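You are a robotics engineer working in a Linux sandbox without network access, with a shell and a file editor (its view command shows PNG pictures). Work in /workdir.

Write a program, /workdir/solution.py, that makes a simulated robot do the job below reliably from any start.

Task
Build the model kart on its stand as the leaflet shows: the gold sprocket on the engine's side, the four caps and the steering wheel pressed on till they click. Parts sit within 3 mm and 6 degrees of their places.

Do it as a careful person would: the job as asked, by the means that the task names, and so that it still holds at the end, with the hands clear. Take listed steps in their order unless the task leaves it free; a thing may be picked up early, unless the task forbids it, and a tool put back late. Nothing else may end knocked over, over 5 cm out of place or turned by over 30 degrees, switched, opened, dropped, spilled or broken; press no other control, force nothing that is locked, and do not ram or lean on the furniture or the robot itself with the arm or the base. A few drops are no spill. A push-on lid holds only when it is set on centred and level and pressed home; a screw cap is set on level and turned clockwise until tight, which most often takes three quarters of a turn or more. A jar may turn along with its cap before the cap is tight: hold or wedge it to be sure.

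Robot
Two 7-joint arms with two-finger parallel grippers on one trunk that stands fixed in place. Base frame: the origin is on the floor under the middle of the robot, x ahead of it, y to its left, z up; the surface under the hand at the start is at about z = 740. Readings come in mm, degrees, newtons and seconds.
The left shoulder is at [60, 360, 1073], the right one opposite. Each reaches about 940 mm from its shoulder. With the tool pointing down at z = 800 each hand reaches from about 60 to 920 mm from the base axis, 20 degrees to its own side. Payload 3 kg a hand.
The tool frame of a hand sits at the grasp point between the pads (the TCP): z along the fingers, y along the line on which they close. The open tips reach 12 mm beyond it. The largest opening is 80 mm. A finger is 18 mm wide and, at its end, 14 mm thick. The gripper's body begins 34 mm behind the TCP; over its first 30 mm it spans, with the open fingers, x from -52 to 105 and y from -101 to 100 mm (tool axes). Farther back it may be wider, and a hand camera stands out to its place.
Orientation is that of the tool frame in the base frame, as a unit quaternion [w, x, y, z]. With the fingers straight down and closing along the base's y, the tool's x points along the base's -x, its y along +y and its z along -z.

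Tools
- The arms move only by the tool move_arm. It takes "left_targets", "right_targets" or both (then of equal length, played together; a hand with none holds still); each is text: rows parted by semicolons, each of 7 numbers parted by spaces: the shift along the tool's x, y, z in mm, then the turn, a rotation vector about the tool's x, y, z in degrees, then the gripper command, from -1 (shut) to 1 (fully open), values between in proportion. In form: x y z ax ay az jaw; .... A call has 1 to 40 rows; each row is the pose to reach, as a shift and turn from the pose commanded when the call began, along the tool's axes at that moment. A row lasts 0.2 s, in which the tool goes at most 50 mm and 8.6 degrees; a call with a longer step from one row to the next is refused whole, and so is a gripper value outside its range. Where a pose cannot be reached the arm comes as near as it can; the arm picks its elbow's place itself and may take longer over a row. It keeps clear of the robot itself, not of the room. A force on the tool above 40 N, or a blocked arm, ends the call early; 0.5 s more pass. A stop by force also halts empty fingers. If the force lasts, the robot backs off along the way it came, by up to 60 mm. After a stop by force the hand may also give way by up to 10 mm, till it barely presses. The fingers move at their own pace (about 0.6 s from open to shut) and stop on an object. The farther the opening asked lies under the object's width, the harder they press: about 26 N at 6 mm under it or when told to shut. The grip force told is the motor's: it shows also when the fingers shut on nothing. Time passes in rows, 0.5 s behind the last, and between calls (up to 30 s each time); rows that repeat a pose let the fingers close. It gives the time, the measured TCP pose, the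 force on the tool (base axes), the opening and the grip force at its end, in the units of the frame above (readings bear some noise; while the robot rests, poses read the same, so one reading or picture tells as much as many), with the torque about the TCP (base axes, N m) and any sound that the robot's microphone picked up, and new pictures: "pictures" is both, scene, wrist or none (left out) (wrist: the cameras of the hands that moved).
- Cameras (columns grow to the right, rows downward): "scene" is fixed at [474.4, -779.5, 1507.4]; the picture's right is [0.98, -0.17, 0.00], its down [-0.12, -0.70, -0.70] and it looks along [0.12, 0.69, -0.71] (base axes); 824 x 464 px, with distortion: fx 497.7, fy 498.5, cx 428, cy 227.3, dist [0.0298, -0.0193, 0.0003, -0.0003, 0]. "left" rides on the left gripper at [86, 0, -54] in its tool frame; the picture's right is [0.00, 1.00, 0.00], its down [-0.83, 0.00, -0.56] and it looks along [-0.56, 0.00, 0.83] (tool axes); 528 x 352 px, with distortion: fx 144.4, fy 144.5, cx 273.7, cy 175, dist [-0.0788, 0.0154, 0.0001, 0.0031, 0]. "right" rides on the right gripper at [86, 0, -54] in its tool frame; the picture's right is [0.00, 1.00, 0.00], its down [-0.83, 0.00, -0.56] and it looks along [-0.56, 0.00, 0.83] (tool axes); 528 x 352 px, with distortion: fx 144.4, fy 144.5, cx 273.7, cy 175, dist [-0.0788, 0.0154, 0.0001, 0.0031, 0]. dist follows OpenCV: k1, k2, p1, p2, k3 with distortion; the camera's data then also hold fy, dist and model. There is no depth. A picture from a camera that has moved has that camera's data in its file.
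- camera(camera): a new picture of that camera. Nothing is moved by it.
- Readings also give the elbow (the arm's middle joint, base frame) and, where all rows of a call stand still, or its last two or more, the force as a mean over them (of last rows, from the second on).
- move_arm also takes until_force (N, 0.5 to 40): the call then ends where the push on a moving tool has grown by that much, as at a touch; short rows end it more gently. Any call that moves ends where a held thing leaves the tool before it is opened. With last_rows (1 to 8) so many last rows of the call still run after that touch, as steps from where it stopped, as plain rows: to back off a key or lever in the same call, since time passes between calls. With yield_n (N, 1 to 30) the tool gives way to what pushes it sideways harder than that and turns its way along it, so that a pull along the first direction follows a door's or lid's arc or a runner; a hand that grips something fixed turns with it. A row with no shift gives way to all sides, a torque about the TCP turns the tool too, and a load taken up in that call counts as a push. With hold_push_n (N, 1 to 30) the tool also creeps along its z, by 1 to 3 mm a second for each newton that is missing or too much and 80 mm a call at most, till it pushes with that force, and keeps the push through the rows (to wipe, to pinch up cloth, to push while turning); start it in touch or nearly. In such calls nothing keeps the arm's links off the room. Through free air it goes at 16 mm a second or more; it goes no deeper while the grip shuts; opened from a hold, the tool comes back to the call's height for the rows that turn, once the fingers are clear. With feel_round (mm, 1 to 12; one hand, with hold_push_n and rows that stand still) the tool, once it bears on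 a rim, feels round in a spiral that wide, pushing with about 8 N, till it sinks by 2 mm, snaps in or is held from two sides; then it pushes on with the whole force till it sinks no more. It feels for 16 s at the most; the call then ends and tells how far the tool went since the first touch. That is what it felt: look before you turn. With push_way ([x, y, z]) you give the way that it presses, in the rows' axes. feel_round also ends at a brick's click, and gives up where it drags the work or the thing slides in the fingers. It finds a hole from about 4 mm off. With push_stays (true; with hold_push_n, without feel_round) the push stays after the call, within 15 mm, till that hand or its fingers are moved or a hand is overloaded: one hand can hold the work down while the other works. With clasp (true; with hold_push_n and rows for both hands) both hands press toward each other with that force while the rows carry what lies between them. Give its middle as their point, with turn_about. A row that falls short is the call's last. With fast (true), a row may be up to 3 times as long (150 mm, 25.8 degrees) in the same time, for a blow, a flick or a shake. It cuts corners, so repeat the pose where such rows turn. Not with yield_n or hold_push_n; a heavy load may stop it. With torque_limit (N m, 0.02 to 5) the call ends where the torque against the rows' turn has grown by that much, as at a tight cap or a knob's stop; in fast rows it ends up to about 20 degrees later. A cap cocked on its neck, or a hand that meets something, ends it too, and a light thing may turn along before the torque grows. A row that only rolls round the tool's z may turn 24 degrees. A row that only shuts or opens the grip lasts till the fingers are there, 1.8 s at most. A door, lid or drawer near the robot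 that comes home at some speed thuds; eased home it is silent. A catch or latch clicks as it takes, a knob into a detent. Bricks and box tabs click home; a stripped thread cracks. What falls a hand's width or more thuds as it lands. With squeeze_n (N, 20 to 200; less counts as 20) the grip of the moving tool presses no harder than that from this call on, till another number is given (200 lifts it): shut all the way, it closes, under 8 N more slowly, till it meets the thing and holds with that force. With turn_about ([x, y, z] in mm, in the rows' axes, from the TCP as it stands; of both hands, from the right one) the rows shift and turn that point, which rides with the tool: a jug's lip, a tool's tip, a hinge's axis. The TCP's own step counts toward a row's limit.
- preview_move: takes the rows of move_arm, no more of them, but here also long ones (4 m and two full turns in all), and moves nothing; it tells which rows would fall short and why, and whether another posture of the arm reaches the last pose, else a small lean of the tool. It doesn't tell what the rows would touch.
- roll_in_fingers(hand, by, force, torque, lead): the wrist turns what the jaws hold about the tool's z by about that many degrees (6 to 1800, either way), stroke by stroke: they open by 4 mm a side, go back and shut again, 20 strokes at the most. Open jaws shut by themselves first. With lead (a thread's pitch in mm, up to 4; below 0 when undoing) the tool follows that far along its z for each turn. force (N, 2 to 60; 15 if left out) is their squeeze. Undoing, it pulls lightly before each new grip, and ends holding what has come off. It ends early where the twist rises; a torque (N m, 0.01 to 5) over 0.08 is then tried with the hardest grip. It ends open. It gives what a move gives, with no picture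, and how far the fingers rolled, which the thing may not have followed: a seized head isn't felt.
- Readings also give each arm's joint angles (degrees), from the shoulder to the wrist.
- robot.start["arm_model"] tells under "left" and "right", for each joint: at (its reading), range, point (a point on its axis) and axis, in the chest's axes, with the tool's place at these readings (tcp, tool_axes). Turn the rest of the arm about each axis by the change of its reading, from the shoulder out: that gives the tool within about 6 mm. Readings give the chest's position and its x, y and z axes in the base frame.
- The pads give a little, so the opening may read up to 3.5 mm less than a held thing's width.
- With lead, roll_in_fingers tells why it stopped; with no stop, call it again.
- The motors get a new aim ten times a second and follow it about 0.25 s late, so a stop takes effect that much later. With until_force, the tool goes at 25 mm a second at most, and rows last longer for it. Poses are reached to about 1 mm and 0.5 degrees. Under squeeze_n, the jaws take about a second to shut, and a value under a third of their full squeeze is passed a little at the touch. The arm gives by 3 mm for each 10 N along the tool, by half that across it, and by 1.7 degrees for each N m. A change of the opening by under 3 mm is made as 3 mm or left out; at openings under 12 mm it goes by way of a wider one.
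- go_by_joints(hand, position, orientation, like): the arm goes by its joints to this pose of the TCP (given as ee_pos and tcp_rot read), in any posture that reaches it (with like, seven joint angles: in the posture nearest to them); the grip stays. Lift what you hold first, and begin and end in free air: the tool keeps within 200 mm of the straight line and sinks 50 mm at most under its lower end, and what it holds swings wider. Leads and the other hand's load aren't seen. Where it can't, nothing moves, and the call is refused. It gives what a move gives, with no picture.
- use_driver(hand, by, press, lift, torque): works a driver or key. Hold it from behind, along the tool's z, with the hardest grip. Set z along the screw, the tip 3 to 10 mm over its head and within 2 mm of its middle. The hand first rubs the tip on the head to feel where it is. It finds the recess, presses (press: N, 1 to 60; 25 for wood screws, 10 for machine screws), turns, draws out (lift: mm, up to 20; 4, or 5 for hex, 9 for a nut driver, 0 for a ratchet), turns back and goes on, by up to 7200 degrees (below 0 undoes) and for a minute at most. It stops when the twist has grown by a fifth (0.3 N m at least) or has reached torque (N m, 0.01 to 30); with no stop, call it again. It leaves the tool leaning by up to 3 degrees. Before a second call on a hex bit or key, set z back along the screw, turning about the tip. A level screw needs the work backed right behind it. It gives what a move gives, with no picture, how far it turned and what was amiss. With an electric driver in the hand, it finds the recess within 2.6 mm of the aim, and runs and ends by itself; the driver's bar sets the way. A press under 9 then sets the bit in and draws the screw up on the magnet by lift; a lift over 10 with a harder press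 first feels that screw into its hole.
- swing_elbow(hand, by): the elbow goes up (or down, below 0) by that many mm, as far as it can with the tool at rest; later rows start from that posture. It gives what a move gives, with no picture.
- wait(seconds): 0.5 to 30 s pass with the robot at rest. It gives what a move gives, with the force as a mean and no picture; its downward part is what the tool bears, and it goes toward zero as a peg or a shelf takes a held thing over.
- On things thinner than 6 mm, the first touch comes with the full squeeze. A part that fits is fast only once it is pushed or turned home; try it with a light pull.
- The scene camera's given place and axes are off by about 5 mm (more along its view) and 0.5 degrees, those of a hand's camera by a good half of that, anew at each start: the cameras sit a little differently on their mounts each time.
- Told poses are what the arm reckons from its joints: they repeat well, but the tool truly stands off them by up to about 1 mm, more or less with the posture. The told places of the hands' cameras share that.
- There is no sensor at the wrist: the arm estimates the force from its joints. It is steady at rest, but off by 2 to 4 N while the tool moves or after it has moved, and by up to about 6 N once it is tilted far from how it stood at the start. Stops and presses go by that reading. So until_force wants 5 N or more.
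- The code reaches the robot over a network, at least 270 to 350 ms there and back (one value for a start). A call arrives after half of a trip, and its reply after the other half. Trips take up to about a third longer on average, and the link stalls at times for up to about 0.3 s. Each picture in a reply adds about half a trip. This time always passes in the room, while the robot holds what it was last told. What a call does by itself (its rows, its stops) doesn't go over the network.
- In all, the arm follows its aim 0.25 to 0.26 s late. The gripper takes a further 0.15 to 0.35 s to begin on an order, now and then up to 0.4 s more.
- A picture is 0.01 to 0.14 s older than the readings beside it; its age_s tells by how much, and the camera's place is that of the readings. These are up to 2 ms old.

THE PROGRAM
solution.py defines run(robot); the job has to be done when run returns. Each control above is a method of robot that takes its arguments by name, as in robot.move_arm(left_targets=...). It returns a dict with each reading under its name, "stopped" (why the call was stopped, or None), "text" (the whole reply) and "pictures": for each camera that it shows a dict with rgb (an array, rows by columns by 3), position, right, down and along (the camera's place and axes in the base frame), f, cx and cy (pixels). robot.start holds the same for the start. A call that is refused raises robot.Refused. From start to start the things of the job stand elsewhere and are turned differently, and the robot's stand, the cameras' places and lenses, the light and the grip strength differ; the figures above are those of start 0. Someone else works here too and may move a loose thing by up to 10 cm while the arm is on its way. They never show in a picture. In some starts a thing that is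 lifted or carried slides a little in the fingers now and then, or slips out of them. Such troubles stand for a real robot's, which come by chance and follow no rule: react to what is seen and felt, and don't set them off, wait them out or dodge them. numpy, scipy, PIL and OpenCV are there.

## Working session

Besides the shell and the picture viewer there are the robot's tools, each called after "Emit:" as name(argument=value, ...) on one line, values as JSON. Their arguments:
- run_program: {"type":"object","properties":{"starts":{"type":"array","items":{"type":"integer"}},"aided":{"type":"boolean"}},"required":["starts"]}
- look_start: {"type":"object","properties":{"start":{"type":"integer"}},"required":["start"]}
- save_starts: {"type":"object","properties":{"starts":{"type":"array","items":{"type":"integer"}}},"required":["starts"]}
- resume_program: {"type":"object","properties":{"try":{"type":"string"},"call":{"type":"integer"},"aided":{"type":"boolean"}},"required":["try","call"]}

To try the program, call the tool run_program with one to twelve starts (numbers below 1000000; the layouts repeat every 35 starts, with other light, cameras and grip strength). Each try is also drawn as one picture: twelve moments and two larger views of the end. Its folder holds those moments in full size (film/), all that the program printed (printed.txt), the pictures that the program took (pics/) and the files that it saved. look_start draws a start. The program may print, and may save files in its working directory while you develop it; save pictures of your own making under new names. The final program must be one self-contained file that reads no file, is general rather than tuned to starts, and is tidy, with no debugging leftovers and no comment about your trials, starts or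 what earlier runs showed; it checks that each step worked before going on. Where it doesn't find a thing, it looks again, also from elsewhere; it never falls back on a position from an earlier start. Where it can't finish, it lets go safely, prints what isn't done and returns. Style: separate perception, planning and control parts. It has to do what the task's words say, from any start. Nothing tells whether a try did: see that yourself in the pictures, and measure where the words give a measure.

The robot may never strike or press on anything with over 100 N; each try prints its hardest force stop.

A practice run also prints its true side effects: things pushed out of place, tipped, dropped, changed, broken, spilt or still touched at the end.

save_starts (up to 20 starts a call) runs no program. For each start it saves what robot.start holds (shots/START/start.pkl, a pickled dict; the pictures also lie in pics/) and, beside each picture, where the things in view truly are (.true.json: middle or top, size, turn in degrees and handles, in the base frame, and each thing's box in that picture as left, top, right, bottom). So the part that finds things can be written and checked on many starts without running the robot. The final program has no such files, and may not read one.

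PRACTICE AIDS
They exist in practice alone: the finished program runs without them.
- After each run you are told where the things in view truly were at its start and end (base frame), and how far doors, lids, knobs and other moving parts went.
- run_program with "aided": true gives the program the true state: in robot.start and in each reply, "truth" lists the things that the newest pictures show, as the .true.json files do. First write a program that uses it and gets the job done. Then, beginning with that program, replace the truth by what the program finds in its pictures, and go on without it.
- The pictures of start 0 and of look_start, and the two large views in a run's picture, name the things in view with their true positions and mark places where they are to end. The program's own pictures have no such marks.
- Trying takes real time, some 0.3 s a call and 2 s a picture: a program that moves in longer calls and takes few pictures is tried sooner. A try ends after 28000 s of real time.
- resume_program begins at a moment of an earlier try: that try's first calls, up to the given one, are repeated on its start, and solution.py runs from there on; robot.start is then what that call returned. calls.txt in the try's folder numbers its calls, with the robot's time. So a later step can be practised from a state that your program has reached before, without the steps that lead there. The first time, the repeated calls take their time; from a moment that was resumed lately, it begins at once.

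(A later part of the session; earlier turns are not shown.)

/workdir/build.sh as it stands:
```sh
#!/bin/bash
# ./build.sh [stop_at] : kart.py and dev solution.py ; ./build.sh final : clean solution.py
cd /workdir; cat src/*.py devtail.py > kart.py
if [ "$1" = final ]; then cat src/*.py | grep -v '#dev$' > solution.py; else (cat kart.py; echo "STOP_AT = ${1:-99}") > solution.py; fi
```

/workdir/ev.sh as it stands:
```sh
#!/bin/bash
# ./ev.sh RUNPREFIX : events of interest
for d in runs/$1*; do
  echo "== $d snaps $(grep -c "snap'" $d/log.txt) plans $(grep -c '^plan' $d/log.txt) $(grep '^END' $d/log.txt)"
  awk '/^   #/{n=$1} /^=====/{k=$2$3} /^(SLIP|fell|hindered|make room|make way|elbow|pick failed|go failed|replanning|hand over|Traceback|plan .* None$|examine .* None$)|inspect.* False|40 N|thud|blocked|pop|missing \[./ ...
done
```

Emit:
run_program(starts=[222,223,224,225,226,227,228,229,230], aided=false)

```text
start 222: the program ran to its end; ended at 1005 s after 514 calls; force stops 0; side effects: none; picture: runs/043_start222/film.png
truly, at the start (base frame, mm): kart rear axle middle [643.0, 85.0, 770.0], turned -90.0 degrees; kart front wheel middle [717.0, -336.0, 768.0], turned 1.0 degrees; side pod middle [455.0, -32.0, 761.0], turned -90.0 degrees; kart front wheel middle [613.0, -335.0, 769.0], turned -90.0 degrees; side pod middle [455.0, -208.0, 761.0], turned -90.0 degrees; kart seat middle [711.0, 177.0, 779.0], turned -90.0 degrees; kart engine middle [601.0, 243.0, 772.0], turned 74.0 degrees; kart radiator middle [564.0, 152.0, 775.0], turned 22.0 degrees; kart silencer middle [413.0, 171.0, 756.0], turned -21.0 degrees; steering column middle [642.0, -388.0, 776.0], turned 163.0 degrees; kart fuel tank middle [692.0, -401.0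, 766.0], turned -4.0 degrees; number panel middle [547.0, -450.0, 777.0], turned 52.0 degrees; nose cone middle [626.0, -527.0, 761.0], turned 80.0 degrees; kart rear bumper middle [478.0, 316.0, 761.0], turned -130.0 degrees; axle cap middle [413.0, -91.0, 747.0], turned -75.0 degrees; kingpin cap middle [525.0, -384.0, 756.0], turned 110.0 degrees
truly, at the end (base frame, mm): kart rear axle middle [596.0, -36.0, 781.0], turned -90.0 degrees; kart front wheel middle [534.0, -197.0, 779.0], turned 90.0 degrees; side pod middle [522.0, -113.0, 779.0], turned 90.0 degrees; kart front wheel middle [657.0, -197.0, 779.0], turned -89.0 degrees; side pod middle [669.0, -113.0, 779.0], turned -90.0 degrees; kart seat middle [596.0, -80.0, 797.0], turned -90.0 degrees; kart engine middle [556.0, -82.0, 790.0], turned -90.0 degrees; kart radiator middle [637.0, -83.0, 793.0], turned 90.0 degrees; kart silencer middle [595.0, -7.0, 784.0], turned -90.0 degrees; steering column middle [596.0, -137.0, 794.0], turned -91.0 degrees; kart fuel tank middle [596.0, -169.0, 784.0], turned 90.0 degrees; number panel middle [596.0, -203.0, 795.0], turned -89.0 degrees; nose cone middle [596.0, -241.0, 779.0], turned -90.0 degrees; kart rear bumper middle [596.0, 17.0, 782.0], turned 90.0 degrees; axle cap middle [549.0, -36.0, 792.0], turned 90.0 degrees; kingpin cap middle [547.0, -197.0, 793.0], turned 35.0 degrees
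The kart is built.

start 223: the program ran to its end; ended at 1377 s after 669 calls; force stops 1, the hardest at 40 N; side effects: none; picture: runs/043_start223/film.png
truly, at the start (base frame, mm): kart rear axle middle [743.0, 135.0, 770.0], turned -90.0 degrees; kart front wheel middle [748.0, -246.0, 768.0], turned 127.0 degrees; side pod middle [512.0, 82.0, 751.0], turned 91.0 degrees; kart front wheel middle [817.0, -153.0, 768.0], turned -155.0 degrees; side pod middle [555.0, -158.0, 761.0], turned -90.0 degrees; kart seat middle [811.0, 227.0, 779.0], turned -90.0 degrees; kart engine middle [751.0, 237.0, 772.0], turned -131.0 degrees; kart radiator middle [607.0, 212.0, 775.0], turned -69.0 degrees; kart silencer middle [633.0, 410.0, 748.0], turned -137.0 degrees; steering column middle [758.0, -367.0, 776.0], turned -123.0 degrees; kart fuel tank middle [802.0, -325.0, 766.0], turned -25.0 degrees; number panel middle [668.0, -355.0, 777.0], turned -104.0 degrees; nose cone middle [580.0, -481.0, 761.0], turned 176.0 degrees; kart rear bumper middle [715.0, 305.0, 764.0], turned -99.0 degrees; axle cap middle [668.0, 364.0, 752.0], turned 66.0 degrees; kingpin cap middle [764.0, -174.0, 756.0], turned -9.0 degrees
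truly, at the end (base frame, mm): kart rear axle middle [696.0, 14.0, 781.0], turned -90.0 degrees; kart front wheel middle [757.0, -147.0, 779.0], turned -89.0 degrees; side pod middle [622.0, -64.0, 779.0], turned 90.0 degrees; kart front wheel middle [634.0, -147.0, 779.0], turned 90.0 degrees; side pod middle [769.0, -64.0, 779.0], turned -90.0 degrees; kart seat middle [696.0, -31.0, 797.0], turned -90.0 degrees; kart engine middle [656.0, -32.0, 790.0], turned -90.0 degrees; kart radiator middle [737.0, -33.0, 793.0], turned 90.0 degrees; kart silencer middle [696.0, 43.0, 784.0], turned -90.0 degrees; steering column middle [695.0, -87.0, 794.0], turned -90.0 degrees; kart fuel tank middle [696.0, -120.0, 784.0], turned 89.0 degrees; number panel middle [696.0, -153.0, 795.0], turned -90.0 degrees; nose cone middle [696.0, -192.0, 779.0], turned -90.0 degrees; kart rear bumper middle [696.0, 67.0, 782.0], turned 90.0 degrees; axle cap middle [742.0, 14.0, 792.0], turned 90.0 degrees; kingpin cap middle [744.0, -147.0, 793.0], turned -8.0 degrees
The kart is built.

start 224: the program ran to its end; ended at 1029 s after 525 calls; force stops 0; side effects: none; picture: runs/043_start224/film.png
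truly, at the start (base frame, mm): kart rear axle middle [643.0, 235.0, 770.0], turned -90.0 degrees; kart front wheel middle [714.0, -130.0, 768.0], turned -74.0 degrees; side pod middle [456.0, 118.0, 761.0], turned -90.0 degrees; kart front wheel middle [613.0, -185.0, 769.0], turned -90.0 degrees; side pod middle [456.0, -58.0, 761.0], turned -90.0 degrees; kart seat middle [749.0, 166.0, 779.0], turned 160.0 degrees; kart engine middle [633.0, 302.0, 772.0], turned -109.0 degrees; kart radiator middle [654.0, 447.0, 775.0], turned -21.0 degrees; kart silencer middle [433.0, 436.0, 766.0], turned -143.0 degrees; steering column middle [614.0, -247.0, 776.0], turned -36.0 degrees; kart fuel tank middle [692.0, -211.0, 766.0], turned -103.0 degrees; number panel middle [555.0, -263.0, 777.0], turned -90.0 degrees; nose cone middle [465.0, -338.0, 761.0], turned -95.0 degrees; kart rear bumper middle [774.0, 417.0, 762.0], turned 106.0 degrees; axle cap middle [445.0, 340.0, 756.0], turned -173.0 degrees; kingpin cap middle [654.0, -112.0, 756.0], turned -12.0 degrees
truly, at the end (base frame, mm): kart rear axle middle [595.0, 115.0, 781.0], turned -90.0 degrees; kart front wheel middle [656.0, -46.0, 779.0], turned -90.0 degrees; side pod middle [522.0, 37.0, 779.0], turned 90.0 degrees; kart front wheel middle [533.0, -46.0, 779.0], turned 90.0 degrees; side pod middle [668.0, 37.0, 779.0], turned -90.0 degrees; kart seat middle [595.0, 70.0, 797.0], turned -90.0 degrees; kart engine middle [555.0, 68.0, 790.0], turned -89.0 degrees; kart radiator middle [636.0, 67.0, 793.0], turned -90.0 degrees; kart silencer middle [595.0, 144.0, 784.0], turned -89.0 degrees; steering column middle [595.0, 13.0, 794.0], turned -90.0 degrees; kart fuel tank middle [595.0, -20.0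, 784.0], turned -90.0 degrees; number panel middle [595.0, -53.0, 795.0], turned -90.0 degrees; nose cone middle [595.0, -91.0, 779.0], turned -90.0 degrees; kart rear bumper middle [595.0, 167.0, 782.0], turned -90.0 degrees; axle cap middle [549.0, 115.0, 792.0], turned -90.0 degrees; kingpin cap middle [643.0, -46.0, 793.0], turned -162.0 degrees
The kart is built.

start 225: the program ran to its end; ended at 1100 s after 559 calls; force stops 0; side effects: none; picture: runs/043_start225/film.png
truly, at the start (base frame, mm): kart rear axle middle [743.0, 185.0, 770.0], turned -90.0 degrees; kart front wheel middle [785.0, -258.0, 768.0], turned 109.0 degrees; side pod middle [556.0, 68.0, 761.0], turned -90.0 degrees; kart front wheel middle [713.0, -235.0, 769.0], turned -90.0 degrees; side pod middle [555.0, -108.0, 761.0], turned -90.0 degrees; kart seat middle [889.0, 83.0, 767.0], turned 147.0 degrees; kart engine middle [746.0, 335.0, 772.0], turned -167.0 degrees; kart radiator middle [542.0, 294.0, 775.0], turned -135.0 degrees; kart silencer middle [551.0, 351.0, 766.0], turned 88.0 degrees; steering column middle [763.0, -322.0, 776.0], turned 145.0 degrees; kart fuel tank middle [811.0, -315.0, 766.0], turned -90.0 degrees; number panel middle [678.0, -302.0, 777.0], turned 8.0 degrees; nose cone middle [772.0, -432.0, 761.0], turned -151.0 degrees; kart rear bumper middle [643.0, 399.0, 764.0], turned -2.0 degrees; axle cap middle [707.0, 388.0, 756.0], turned -78.0 degrees; kingpin cap middle [817.0, -183.0, 756.0], turned -120.0 degrees
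truly, at the end (base frame, mm): kart rear axle middle [695.0, 64.0, 781.0], turned -90.0 degrees; kart front wheel middle [756.0, -97.0, 779.0], turned -91.0 degrees; side pod middle [622.0, -13.0, 779.0], turned 90.0 degrees; kart front wheel middle [633.0, -97.0, 779.0], turned 90.0 degrees; side pod middle [768.0, -14.0, 779.0], turned -91.0 degrees; kart seat middle [695.0, 19.0, 797.0], turned -90.0 degrees; kart engine middle [655.0, 18.0, 790.0], turned -91.0 degrees; kart radiator middle [736.0, 17.0, 793.0], turned 90.0 degrees; kart silencer middle [695.0, 94.0, 784.0], turned 90.0 degrees; steering column middle [695.0, -37.0, 794.0], turned -90.0 degrees; kart fuel tank middle [695.0, -69.0, 784.0], turned 89.0 degrees; number panel middle [695.0, -103.0, 795.0], turned -90.0 degrees; nose cone middle [695.0, -141.0, 779.0], turned -90.0 degrees; kart rear bumper middle [695.0, 117.0, 782.0], turned 90.0 degrees; axle cap middle [741.0, 64.0, 792.0], turned 90.0 degrees; kingpin cap middle [743.0, -97.0, 793.0], turned -119.0 degrees
The kart is built.

start 226: the program ran to its end; ended at 1018 s after 504 calls; force stops 0; side effects: none; picture: runs/043_start226/film.png
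truly, at the start (base frame, mm): kart rear axle middle [743.0, 235.0, 770.0], turned -90.0 degrees; kart front wheel middle [800.0, -185.0, 769.0], turned -90.0 degrees; side pod middle [555.0, 118.0, 761.0], turned -90.0 degrees; kart front wheel middle [733.0, -178.0, 768.0], turned 65.0 degrees; side pod middle [555.0, -58.0, 761.0], turned -90.0 degrees; kart seat middle [883.0, 325.0, 770.0], turned 23.0 degrees; kart engine middle [707.0, 325.0, 772.0], turned -28.0 degrees; kart radiator middle [795.0, 461.0, 765.0], turned -87.0 degrees; kart silencer middle [659.0, 326.0, 766.0], turned 0.0 degrees; steering column middle [740.0, -335.0, 776.0], turned -23.0 degrees; kart fuel tank middle [801.0, -299.0, 766.0], turned 85.0 degrees; number panel middle [642.0, -281.0, 777.0], turned -6.0 degrees; nose cone middle [571.0, -365.0, 761.0], turned -103.0 degrees; kart rear bumper middle [745.0, 415.0, 764.0], turned -90.0 degrees; axle cap middle [582.0, 417.0, 756.0], turned 102.0 degrees; kingpin cap middle [785.0, -112.0, 756.0], turned -95.0 degrees
truly, at the end (base frame, mm): kart rear axle middle [695.0, 115.0, 781.0], turned -90.0 degrees; kart front wheel middle [634.0, -47.0, 779.0], turned 90.0 degrees; side pod middle [622.0, 37.0, 779.0], turned 90.0 degrees; kart front wheel middle [757.0, -46.0, 779.0], turned -89.0 degrees; side pod middle [769.0, 36.0, 779.0], turned -89.0 degrees; kart seat middle [695.0, 70.0, 797.0], turned -90.0 degrees; kart engine middle [655.0, 68.0, 790.0], turned -90.0 degrees; kart radiator middle [736.0, 68.0, 793.0], turned -90.0 degrees; kart silencer middle [695.0, 144.0, 784.0], turned 91.0 degrees; steering column middle [695.0, 13.0, 794.0], turned -90.0 degrees; kart fuel tank middle [696.0, -20.0, 784.0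], turned 90.0 degrees; number panel middle [696.0, -53.0, 795.0], turned -90.0 degrees; nose cone middle [696.0, -91.0, 779.0], turned -90.0 degrees; kart rear bumper middle [695.0, 167.0, 782.0], turned -90.0 degrees; axle cap middle [741.0, 115.0, 792.0], turned 90.0 degrees; kingpin cap middle [647.0, -47.0, 793.0], turned -80.0 degrees
The kart is built.

start 227: the program ran to its end; ended at 1091 s after 551 calls; force stops 0; side effects: none; picture: runs/043_start227/film.png
truly, at the start (base frame, mm): kart rear axle middle [643.0, 285.0, 770.0], turned -90.0 degrees; kart front wheel middle [699.0, -233.0, 768.0], turned -40.0 degrees; side pod middle [413.0, 112.0, 751.0], turned -95.0 degrees; kart front wheel middle [650.0, -123.0, 768.0], turned -21.0 degrees; side pod middle [455.0, -8.0, 761.0], turned -90.0 degrees; kart seat middle [736.0, 377.0, 779.0], turned 112.0 degrees; kart engine middle [645.0, 397.0, 772.0], turned -65.0 degrees; kart radiator middle [415.0, 437.0, 765.0], turned 102.0 degrees; kart silencer middle [467.0, 492.0, 766.0], turned 96.0 degrees; steering column middle [621.0, -198.0, 776.0], turned 47.0 degrees; kart fuel tank middle [717.0, -31.0, 766.0], turned -101.0 degrees; number panel middle [555.0, -214.0, 777.0], turned -90.0 degrees; nose cone middle [732.0, -307.0, 761.0], turned -79.0 degrees; kart rear bumper middle [645.0, 465.0, 764.0], turned -90.0 degrees; axle cap middle [583.0, 365.0, 756.0], turned -43.0 degrees; kingpin cap middle [529.0, -128.0, 756.0], turned -90.0 degrees
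truly, at the end (base frame, mm): kart rear axle middle [594.0, 164.0, 781.0], turned -90.0 degrees; kart front wheel middle [657.0, 3.0, 779.0], turned -90.0 degrees; side pod middle [521.0, 86.0, 779.0], turned 90.0 degrees; kart front wheel middle [533.0, 3.0, 779.0], turned 90.0 degrees; side pod middle [669.0, 87.0, 779.0], turned -90.0 degrees; kart seat middle [595.0, 120.0, 797.0], turned -89.0 degrees; kart engine middle [555.0, 118.0, 790.0], turned -89.0 degrees; kart radiator middle [636.0, 117.0, 793.0], turned -90.0 degrees; kart silencer middle [595.0, 193.0, 784.0], turned 90.0 degrees; steering column middle [595.0, 64.0, 794.0], turned -91.0 degrees; kart fuel tank middle [595.0, 31.0, 784.0], turned 90.0 degrees; number panel middle [595.0, -3.0, 795.0], turned -90.0 degrees; nose cone middle [595.0, -41.0, 779.0], turned -90.0 degrees; kart rear bumper middle [594.0, 218.0, 782.0], turned -90.0 degrees; axle cap middle [641.0, 165.0, 792.0], turned -90.0 degrees; kingpin cap middle [643.0, 4.0, 793.0], turned -135.0 degrees
The kart is built.

start 228: the program ran to its end; ended at 1085 s after 540 calls; force stops 0; side effects: none; picture: runs/043_start228/film.png
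truly, at the start (base frame, mm): kart rear axle middle [693.0, 185.0, 770.0], turned -90.0 degrees; kart front wheel middle [752.0, -197.0, 768.0], turned -30.0 degrees; side pod middle [456.0, 45.0, 752.0], turned 86.0 degrees; kart front wheel middle [686.0, -190.0, 768.0], turned 98.0 degrees; side pod middle [505.0, -108.0, 761.0], turned -90.0 degrees; kart seat middle [856.0, 266.0, 769.0], turned 113.0 degrees; kart engine middle [692.0, 328.0, 772.0], turned -17.0 degrees; kart radiator middle [625.0, 277.0, 775.0], turned -119.0 degrees; kart silencer middle [585.0, 390.0, 766.0], turned -83.0 degrees; steering column middle [698.0, -333.0, 776.0], turned 82.0 degrees; kart fuel tank middle [742.0, -272.0, 766.0], turned 50.0 degrees; number panel middle [605.0, -314.0, 777.0], turned -90.0 degrees; nose cone middle [593.0, -409.0, 761.0], turned -106.0 degrees; kart rear bumper middle [802.0, 393.0, 764.0], turned 104.0 degrees; axle cap middle [575.0, 283.0, 756.0], turned -94.0 degrees; kingpin cap middle [784.0, -121.0, 756.0], turned -27.0 degrees
truly, at the end (base frame, mm): kart rear axle middle [645.0, 64.0, 781.0], turned -90.0 degrees; kart front wheel middle [583.0, -97.0, 779.0], turned 90.0 degrees; side pod middle [572.0, -13.0, 779.0], turned 90.0 degrees; kart front wheel middle [706.0, -97.0, 779.0], turned -93.0 degrees; side pod middle [718.0, -13.0, 779.0], turned -90.0 degrees; kart seat middle [645.0, 19.0, 797.0], turned -90.0 degrees; kart engine middle [605.0, 18.0, 790.0], turned -90.0 degrees; kart radiator middle [686.0, 18.0, 793.0], turned -90.0 degrees; kart silencer middle [645.0, 93.0, 784.0], turned -90.0 degrees; steering column middle [645.0, -37.0, 794.0], turned -90.0 degrees; kart fuel tank middle [645.0, -70.0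, 784.0], turned 90.0 degrees; number panel middle [645.0, -103.0, 795.0], turned -91.0 degrees; nose cone middle [645.0, -141.0, 779.0], turned -90.0 degrees; kart rear bumper middle [645.0, 117.0, 782.0], turned 90.0 degrees; axle cap middle [691.0, 64.0, 792.0], turned -90.0 degrees; kingpin cap middle [597.0, -97.0, 793.0], turned 139.0 degrees
The kart is built.

start 229: the program ran to its end; ended at 999 s after 509 calls; force stops 0; side effects: none; picture: runs/043_start229/film.png
truly, at the start (base frame, mm): kart rear axle middle [793.0, 85.0, 770.0], turned -90.0 degrees; kart front wheel middle [795.0, -285.0, 768.0], turned 8.0 degrees; side pod middle [605.0, -32.0, 761.0], turned -90.0 degrees; kart front wheel middle [772.0, -353.0, 768.0], turned -19.0 degrees; side pod middle [605.0, -208.0, 761.0], turned -90.0 degrees; kart seat middle [876.0, -30.0, 779.0], turned -130.0 degrees; kart engine middle [775.0, 141.0, 772.0], turned 112.0 degrees; kart radiator middle [779.0, 260.0, 775.0], turned -28.0 degrees; kart silencer middle [667.0, 159.0, 766.0], turned 101.0 degrees; steering column middle [815.0, -437.0, 776.0], turned 132.0 degrees; kart fuel tank middle [874.0, -422.0, 766.0], turned 41.0 degrees; number panel middle [676.0, -445.0, 777.0], turned -77.0 degrees; nose cone middle [854.0, -558.0, 758.0], turned 46.0 degrees; kart rear bumper middle [643.0, 264.0, 764.0], turned 90.0 degrees; axle cap middle [676.0, 206.0, 756.0], turned -109.0 degrees; kingpin cap middle [724.0, -384.0, 756.0], turned 130.0 degrees
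truly, at the end (base frame, mm): kart rear axle middle [745.0, -36.0, 781.0], turned -90.0 degrees; kart front wheel middle [684.0, -197.0, 779.0], turned 90.0 degrees; side pod middle [673.0, -114.0, 779.0], turned 90.0 degrees; kart front wheel middle [807.0, -197.0, 779.0], turned -90.0 degrees; side pod middle [819.0, -114.0, 779.0], turned -90.0 degrees; kart seat middle [745.0, -81.0, 797.0], turned -90.0 degrees; kart engine middle [706.0, -82.0, 790.0], turned -90.0 degrees; kart radiator middle [786.0, -83.0, 793.0], turned -91.0 degrees; kart silencer middle [745.0, -7.0, 784.0], turned 90.0 degrees; steering column middle [746.0, -137.0, 794.0], turned -90.0 degrees; kart fuel tank middle [745.0, -170.0, 784.0], turned 90.0 degrees; number panel middle [746.0, -204.0, 795.0], turned -90.0 degrees; nose cone middle [745.0, -241.0, 779.0], turned -90.0 degrees; kart rear bumper middle [746.0, 17.0, 782.0], turned -90.0 degrees; axle cap middle [700.0, -36.0, 792.0], turned -90.0 degrees; kingpin cap middle [794.0, -197.0, 793.0], turned 129.0 degrees
The kart is built.

start 230: the program ran to its end; ended at 1145 s after 550 calls; force stops 0; side effects: none; picture: runs/043_start230/film.png
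truly, at the start (base frame, mm): kart rear axle middle [793.0, 85.0, 770.0], turned -90.0 degrees; kart front wheel middle [878.0, -343.0, 768.0], turned -4.0 degrees; side pod middle [605.0, -32.0, 761.0], turned -90.0 degrees; kart front wheel middle [775.0, -310.0, 768.0], turned 54.0 degrees; side pod middle [605.0, -208.0, 761.0], turned -90.0 degrees; kart seat middle [936.0, 173.0, 773.0], turned 43.0 degrees; kart engine middle [808.0, 136.0, 772.0], turned 5.0 degrees; kart radiator middle [607.0, 245.0, 775.0], turned -170.0 degrees; kart silencer middle [626.0, 316.0, 756.0], turned 66.0 degrees; steering column middle [761.0, -417.0, 776.0], turned -98.0 degrees; kart fuel tank middle [857.0, -449.0, 766.0], turned 156.0 degrees; number panel middle [715.0, -454.0, 777.0], turned 179.0 degrees; nose cone middle [871.0, -531.0, 761.0], turned -90.0 degrees; kart rear bumper middle [922.0, 268.0, 762.0], turned -75.0 degrees; axle cap middle [564.0, 47.0, 746.0], turned -63.0 degrees; kingpin cap middle [829.0, -235.0, 756.0], turned -40.0 degrees
truly, at the end (base frame, mm): kart rear axle middle [745.0, -36.0, 781.0], turned -90.0 degrees; kart front wheel middle [684.0, -197.0, 779.0], turned 90.0 degrees; side pod middle [672.0, -113.0, 779.0], turned 90.0 degrees; kart front wheel middle [807.0, -197.0, 779.0], turned -90.0 degrees; side pod middle [819.0, -113.0, 779.0], turned -90.0 degrees; kart seat middle [745.0, -81.0, 797.0], turned -90.0 degrees; kart engine middle [705.0, -82.0, 790.0], turned -90.0 degrees; kart radiator middle [787.0, -83.0, 793.0], turned -90.0 degrees; kart silencer middle [746.0, -7.0, 784.0], turned 90.0 degrees; steering column middle [746.0, -137.0, 794.0], turned -90.0 degrees; kart fuel tank middle [746.0, -170.0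, 784.0], turned 89.0 degrees; number panel middle [745.0, -203.0, 795.0], turned -90.0 degrees; nose cone middle [745.0, -242.0, 779.0], turned -90.0 degrees; kart rear bumper middle [746.0, 17.0, 782.0], turned -90.0 degrees; axle cap middle [700.0, -36.0, 792.0], turned -90.0 degrees; kingpin cap middle [697.0, -197.0, 793.0], turned -144.0 degrees
The kart is built.
```

```bash
cd /workdir; export OMP_NUM_THREADS=1 OPENBLAS_NUM_THREADS=1; cat endpics.py; python endpics.py 043; ls runs/043_start223; head -5 runs/043_start223/calls.txt | cut -c1-250; grep -c . runs/043_start223/calls.txt; grep -i "snap\|force\|thud\|pop" runs/043_start223/calls.txt | cut -c1-200 | head
```

```text
# python endpics.py PREFIX : per run, the last picture that best shows the rear axle (engine side is at the left of each row of numbers)
import glob,sys,cv2,numpy as np,json,pickle
from kart import *
from devlib import virt
T=pickle.load(open('v/chassis_by_layout.pkl','rb')); ims=[]; out=[]
for d in sorted(sum((glob.glob('runs/%s*'%a) for a in sys.argv[1:]),[])):
    s=int(d.split('start')[1]); C=T[s%35]; rows=[]
    for f in sorted(glob.glob(d+'/pics/*.json'),key=lambda g:int(g.split('/')[-1].split('_')[0]))[-12:]:
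        c=json.load(open(f)); c['rgb']=cv2.imread(f[:-4]+'png')[...,::-1].copy(); r,g,b=c['rgb'].astype(float).transpose(2,0,1)+1; gold=(r>g)&(r<1.5*g)&(g>1.9*b)&(r>60); n=[]
        for side in (-1,1):
            loc=carry(inverse(camera_pose(c)),C+[side*28,81,18]); x,y=Lens(c).project(loc).astype(int); k=int(12*c['f']/max(loc[2],50))
            n.append(int(gold[max(y-k,0):y+k,max(x-k,0):x+k].sum()) if 0<x<528 and 0<y<272 and loc[2]>0 else 0)
        rows.append((max(n),n,c))
    _,n,c=max(rows,key=lambda r:r[0]); out.append('%d:%s'%(s,np.sum([r[1] for r in rows],0)))
    im=virt(c,C+[0,50,20],100,260,1.3,.75)[0]; cv2.putText(im,str(s),(2,14),0,.5,(255,255,255),2); ims.append(im)
print('gold pixels [engine side, radiator side]',*out); n=min(5,len(ims))
while len(ims)%n: ims.append(0*ims[0])
cv2.imwrite('v/a.png',np.vstack([np.hstack(ims[i:i+n]) for i in range(0,len(ims),n)]))
gold pixels [engine side, radiator side] 222:[358   0] 223:[518   0] 224:[513   0] 225:[625   0] 226:[665   0] 227:[763   0] 228:[83  0] 229:[439   0] 230:[492   0]
calls.txt
film
film.png
pics
printed.txt
solution.py
1 3.2 s move_arm
2 5.5 s move_arm
3 6.0 s camera
4 8.0 s move_arm
5 8.4 s camera
669
```

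View /workdir/v/a.png

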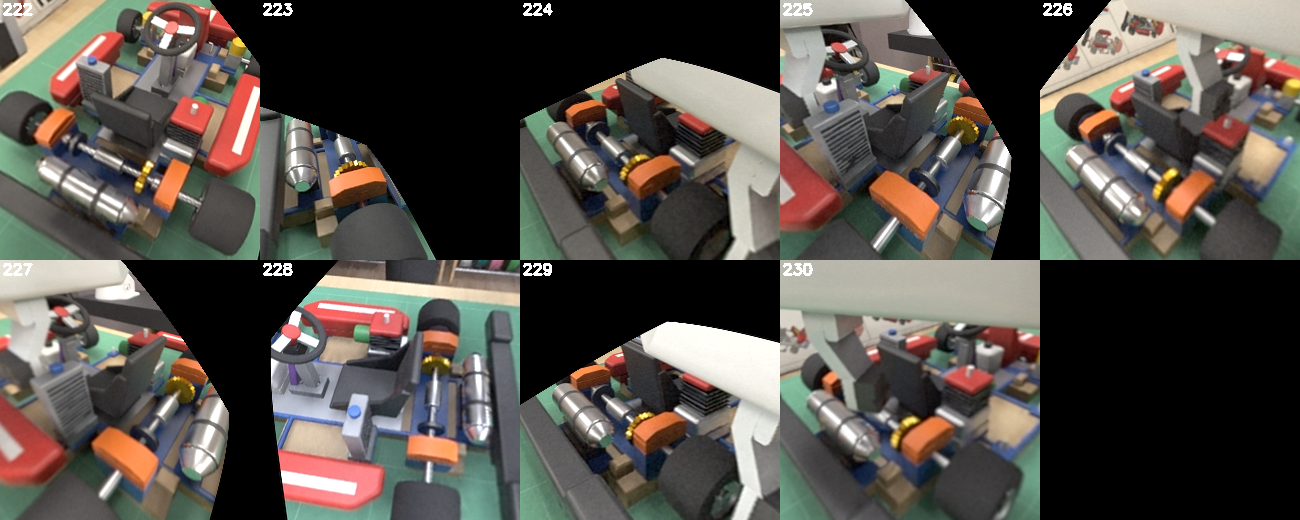

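View /workdir/runs/043_start223/film.png

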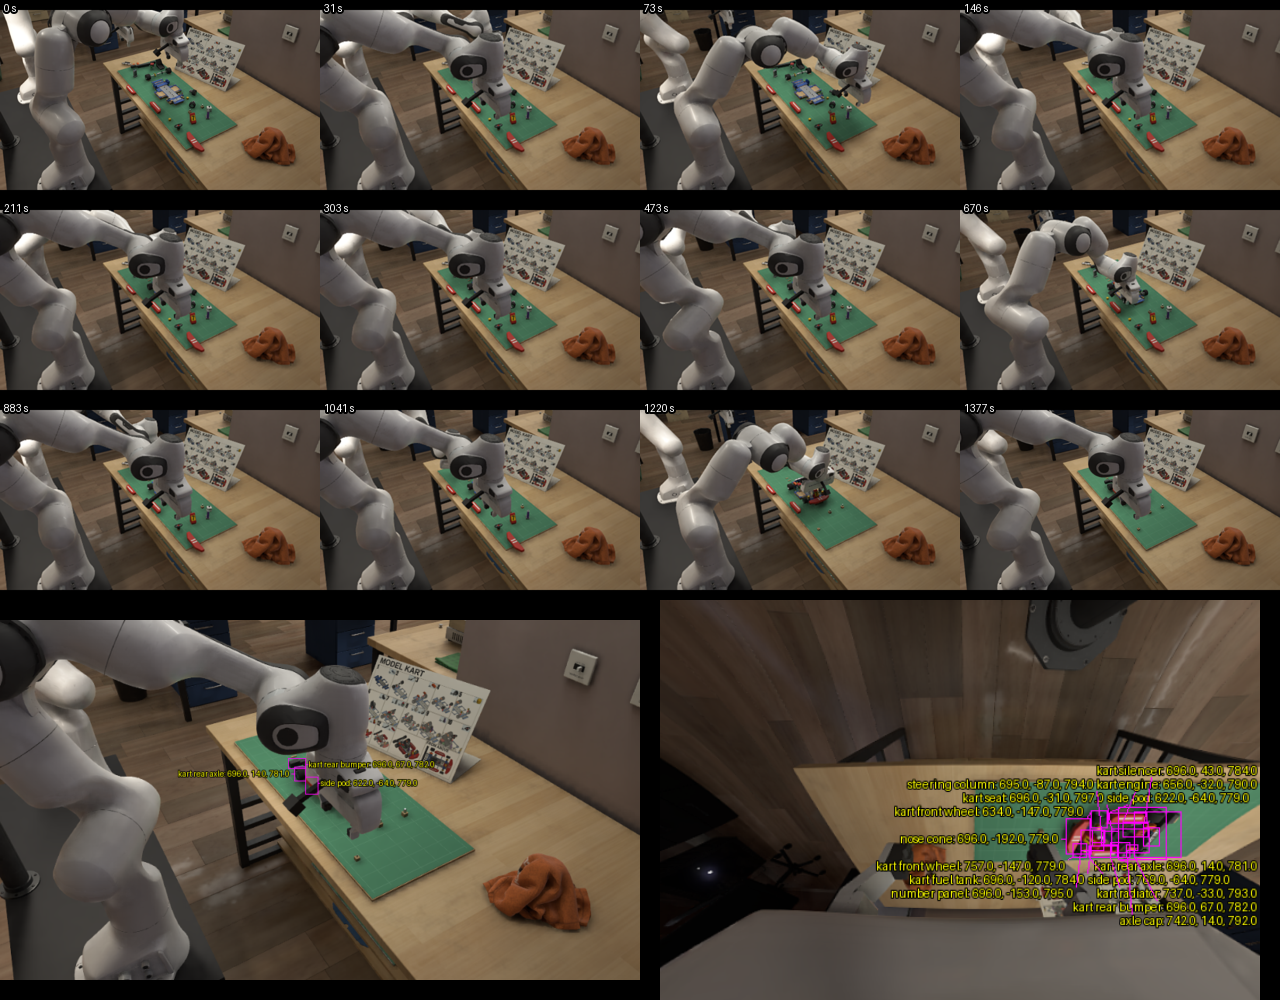

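```bash
cd /workdir && ./build.sh && cat sum.sh && tail -3 solution.py
```

```text
#!/bin/bash
# sum.sh PREFIX: one line per run + gold check + unusual events
python endpics.py $1
for d in runs/$1*; do echo ${d:5} snaps $(grep -o "snap" $d/log.txt | wc -l) pops $(grep -o "'pop" $d/log.txt | wc -l) slips $(grep -c "^SLIP" $d/log.txt) leant $(grep -c leant $d/log.txt) pickfail $(grep -c "pick failed" $d/log.txt) plans $(grep -c "^plan" $d/log.txt) 40N $(grep -c "40 N" $d/log.txt); done
./ev.sh $1 130 14 | grep -vE "elbow|fueltank inspect|missing \[\]|make way|regrasp|SLIP|fell|^==.*plans (19|20) "
    note('END real %.0f cpu %.0f' % (time.time() - _log['t0'], time.process_time()))
import numpy as _np; _np.set_printoptions(legacy='1.25')
STOP_AT = 99
```

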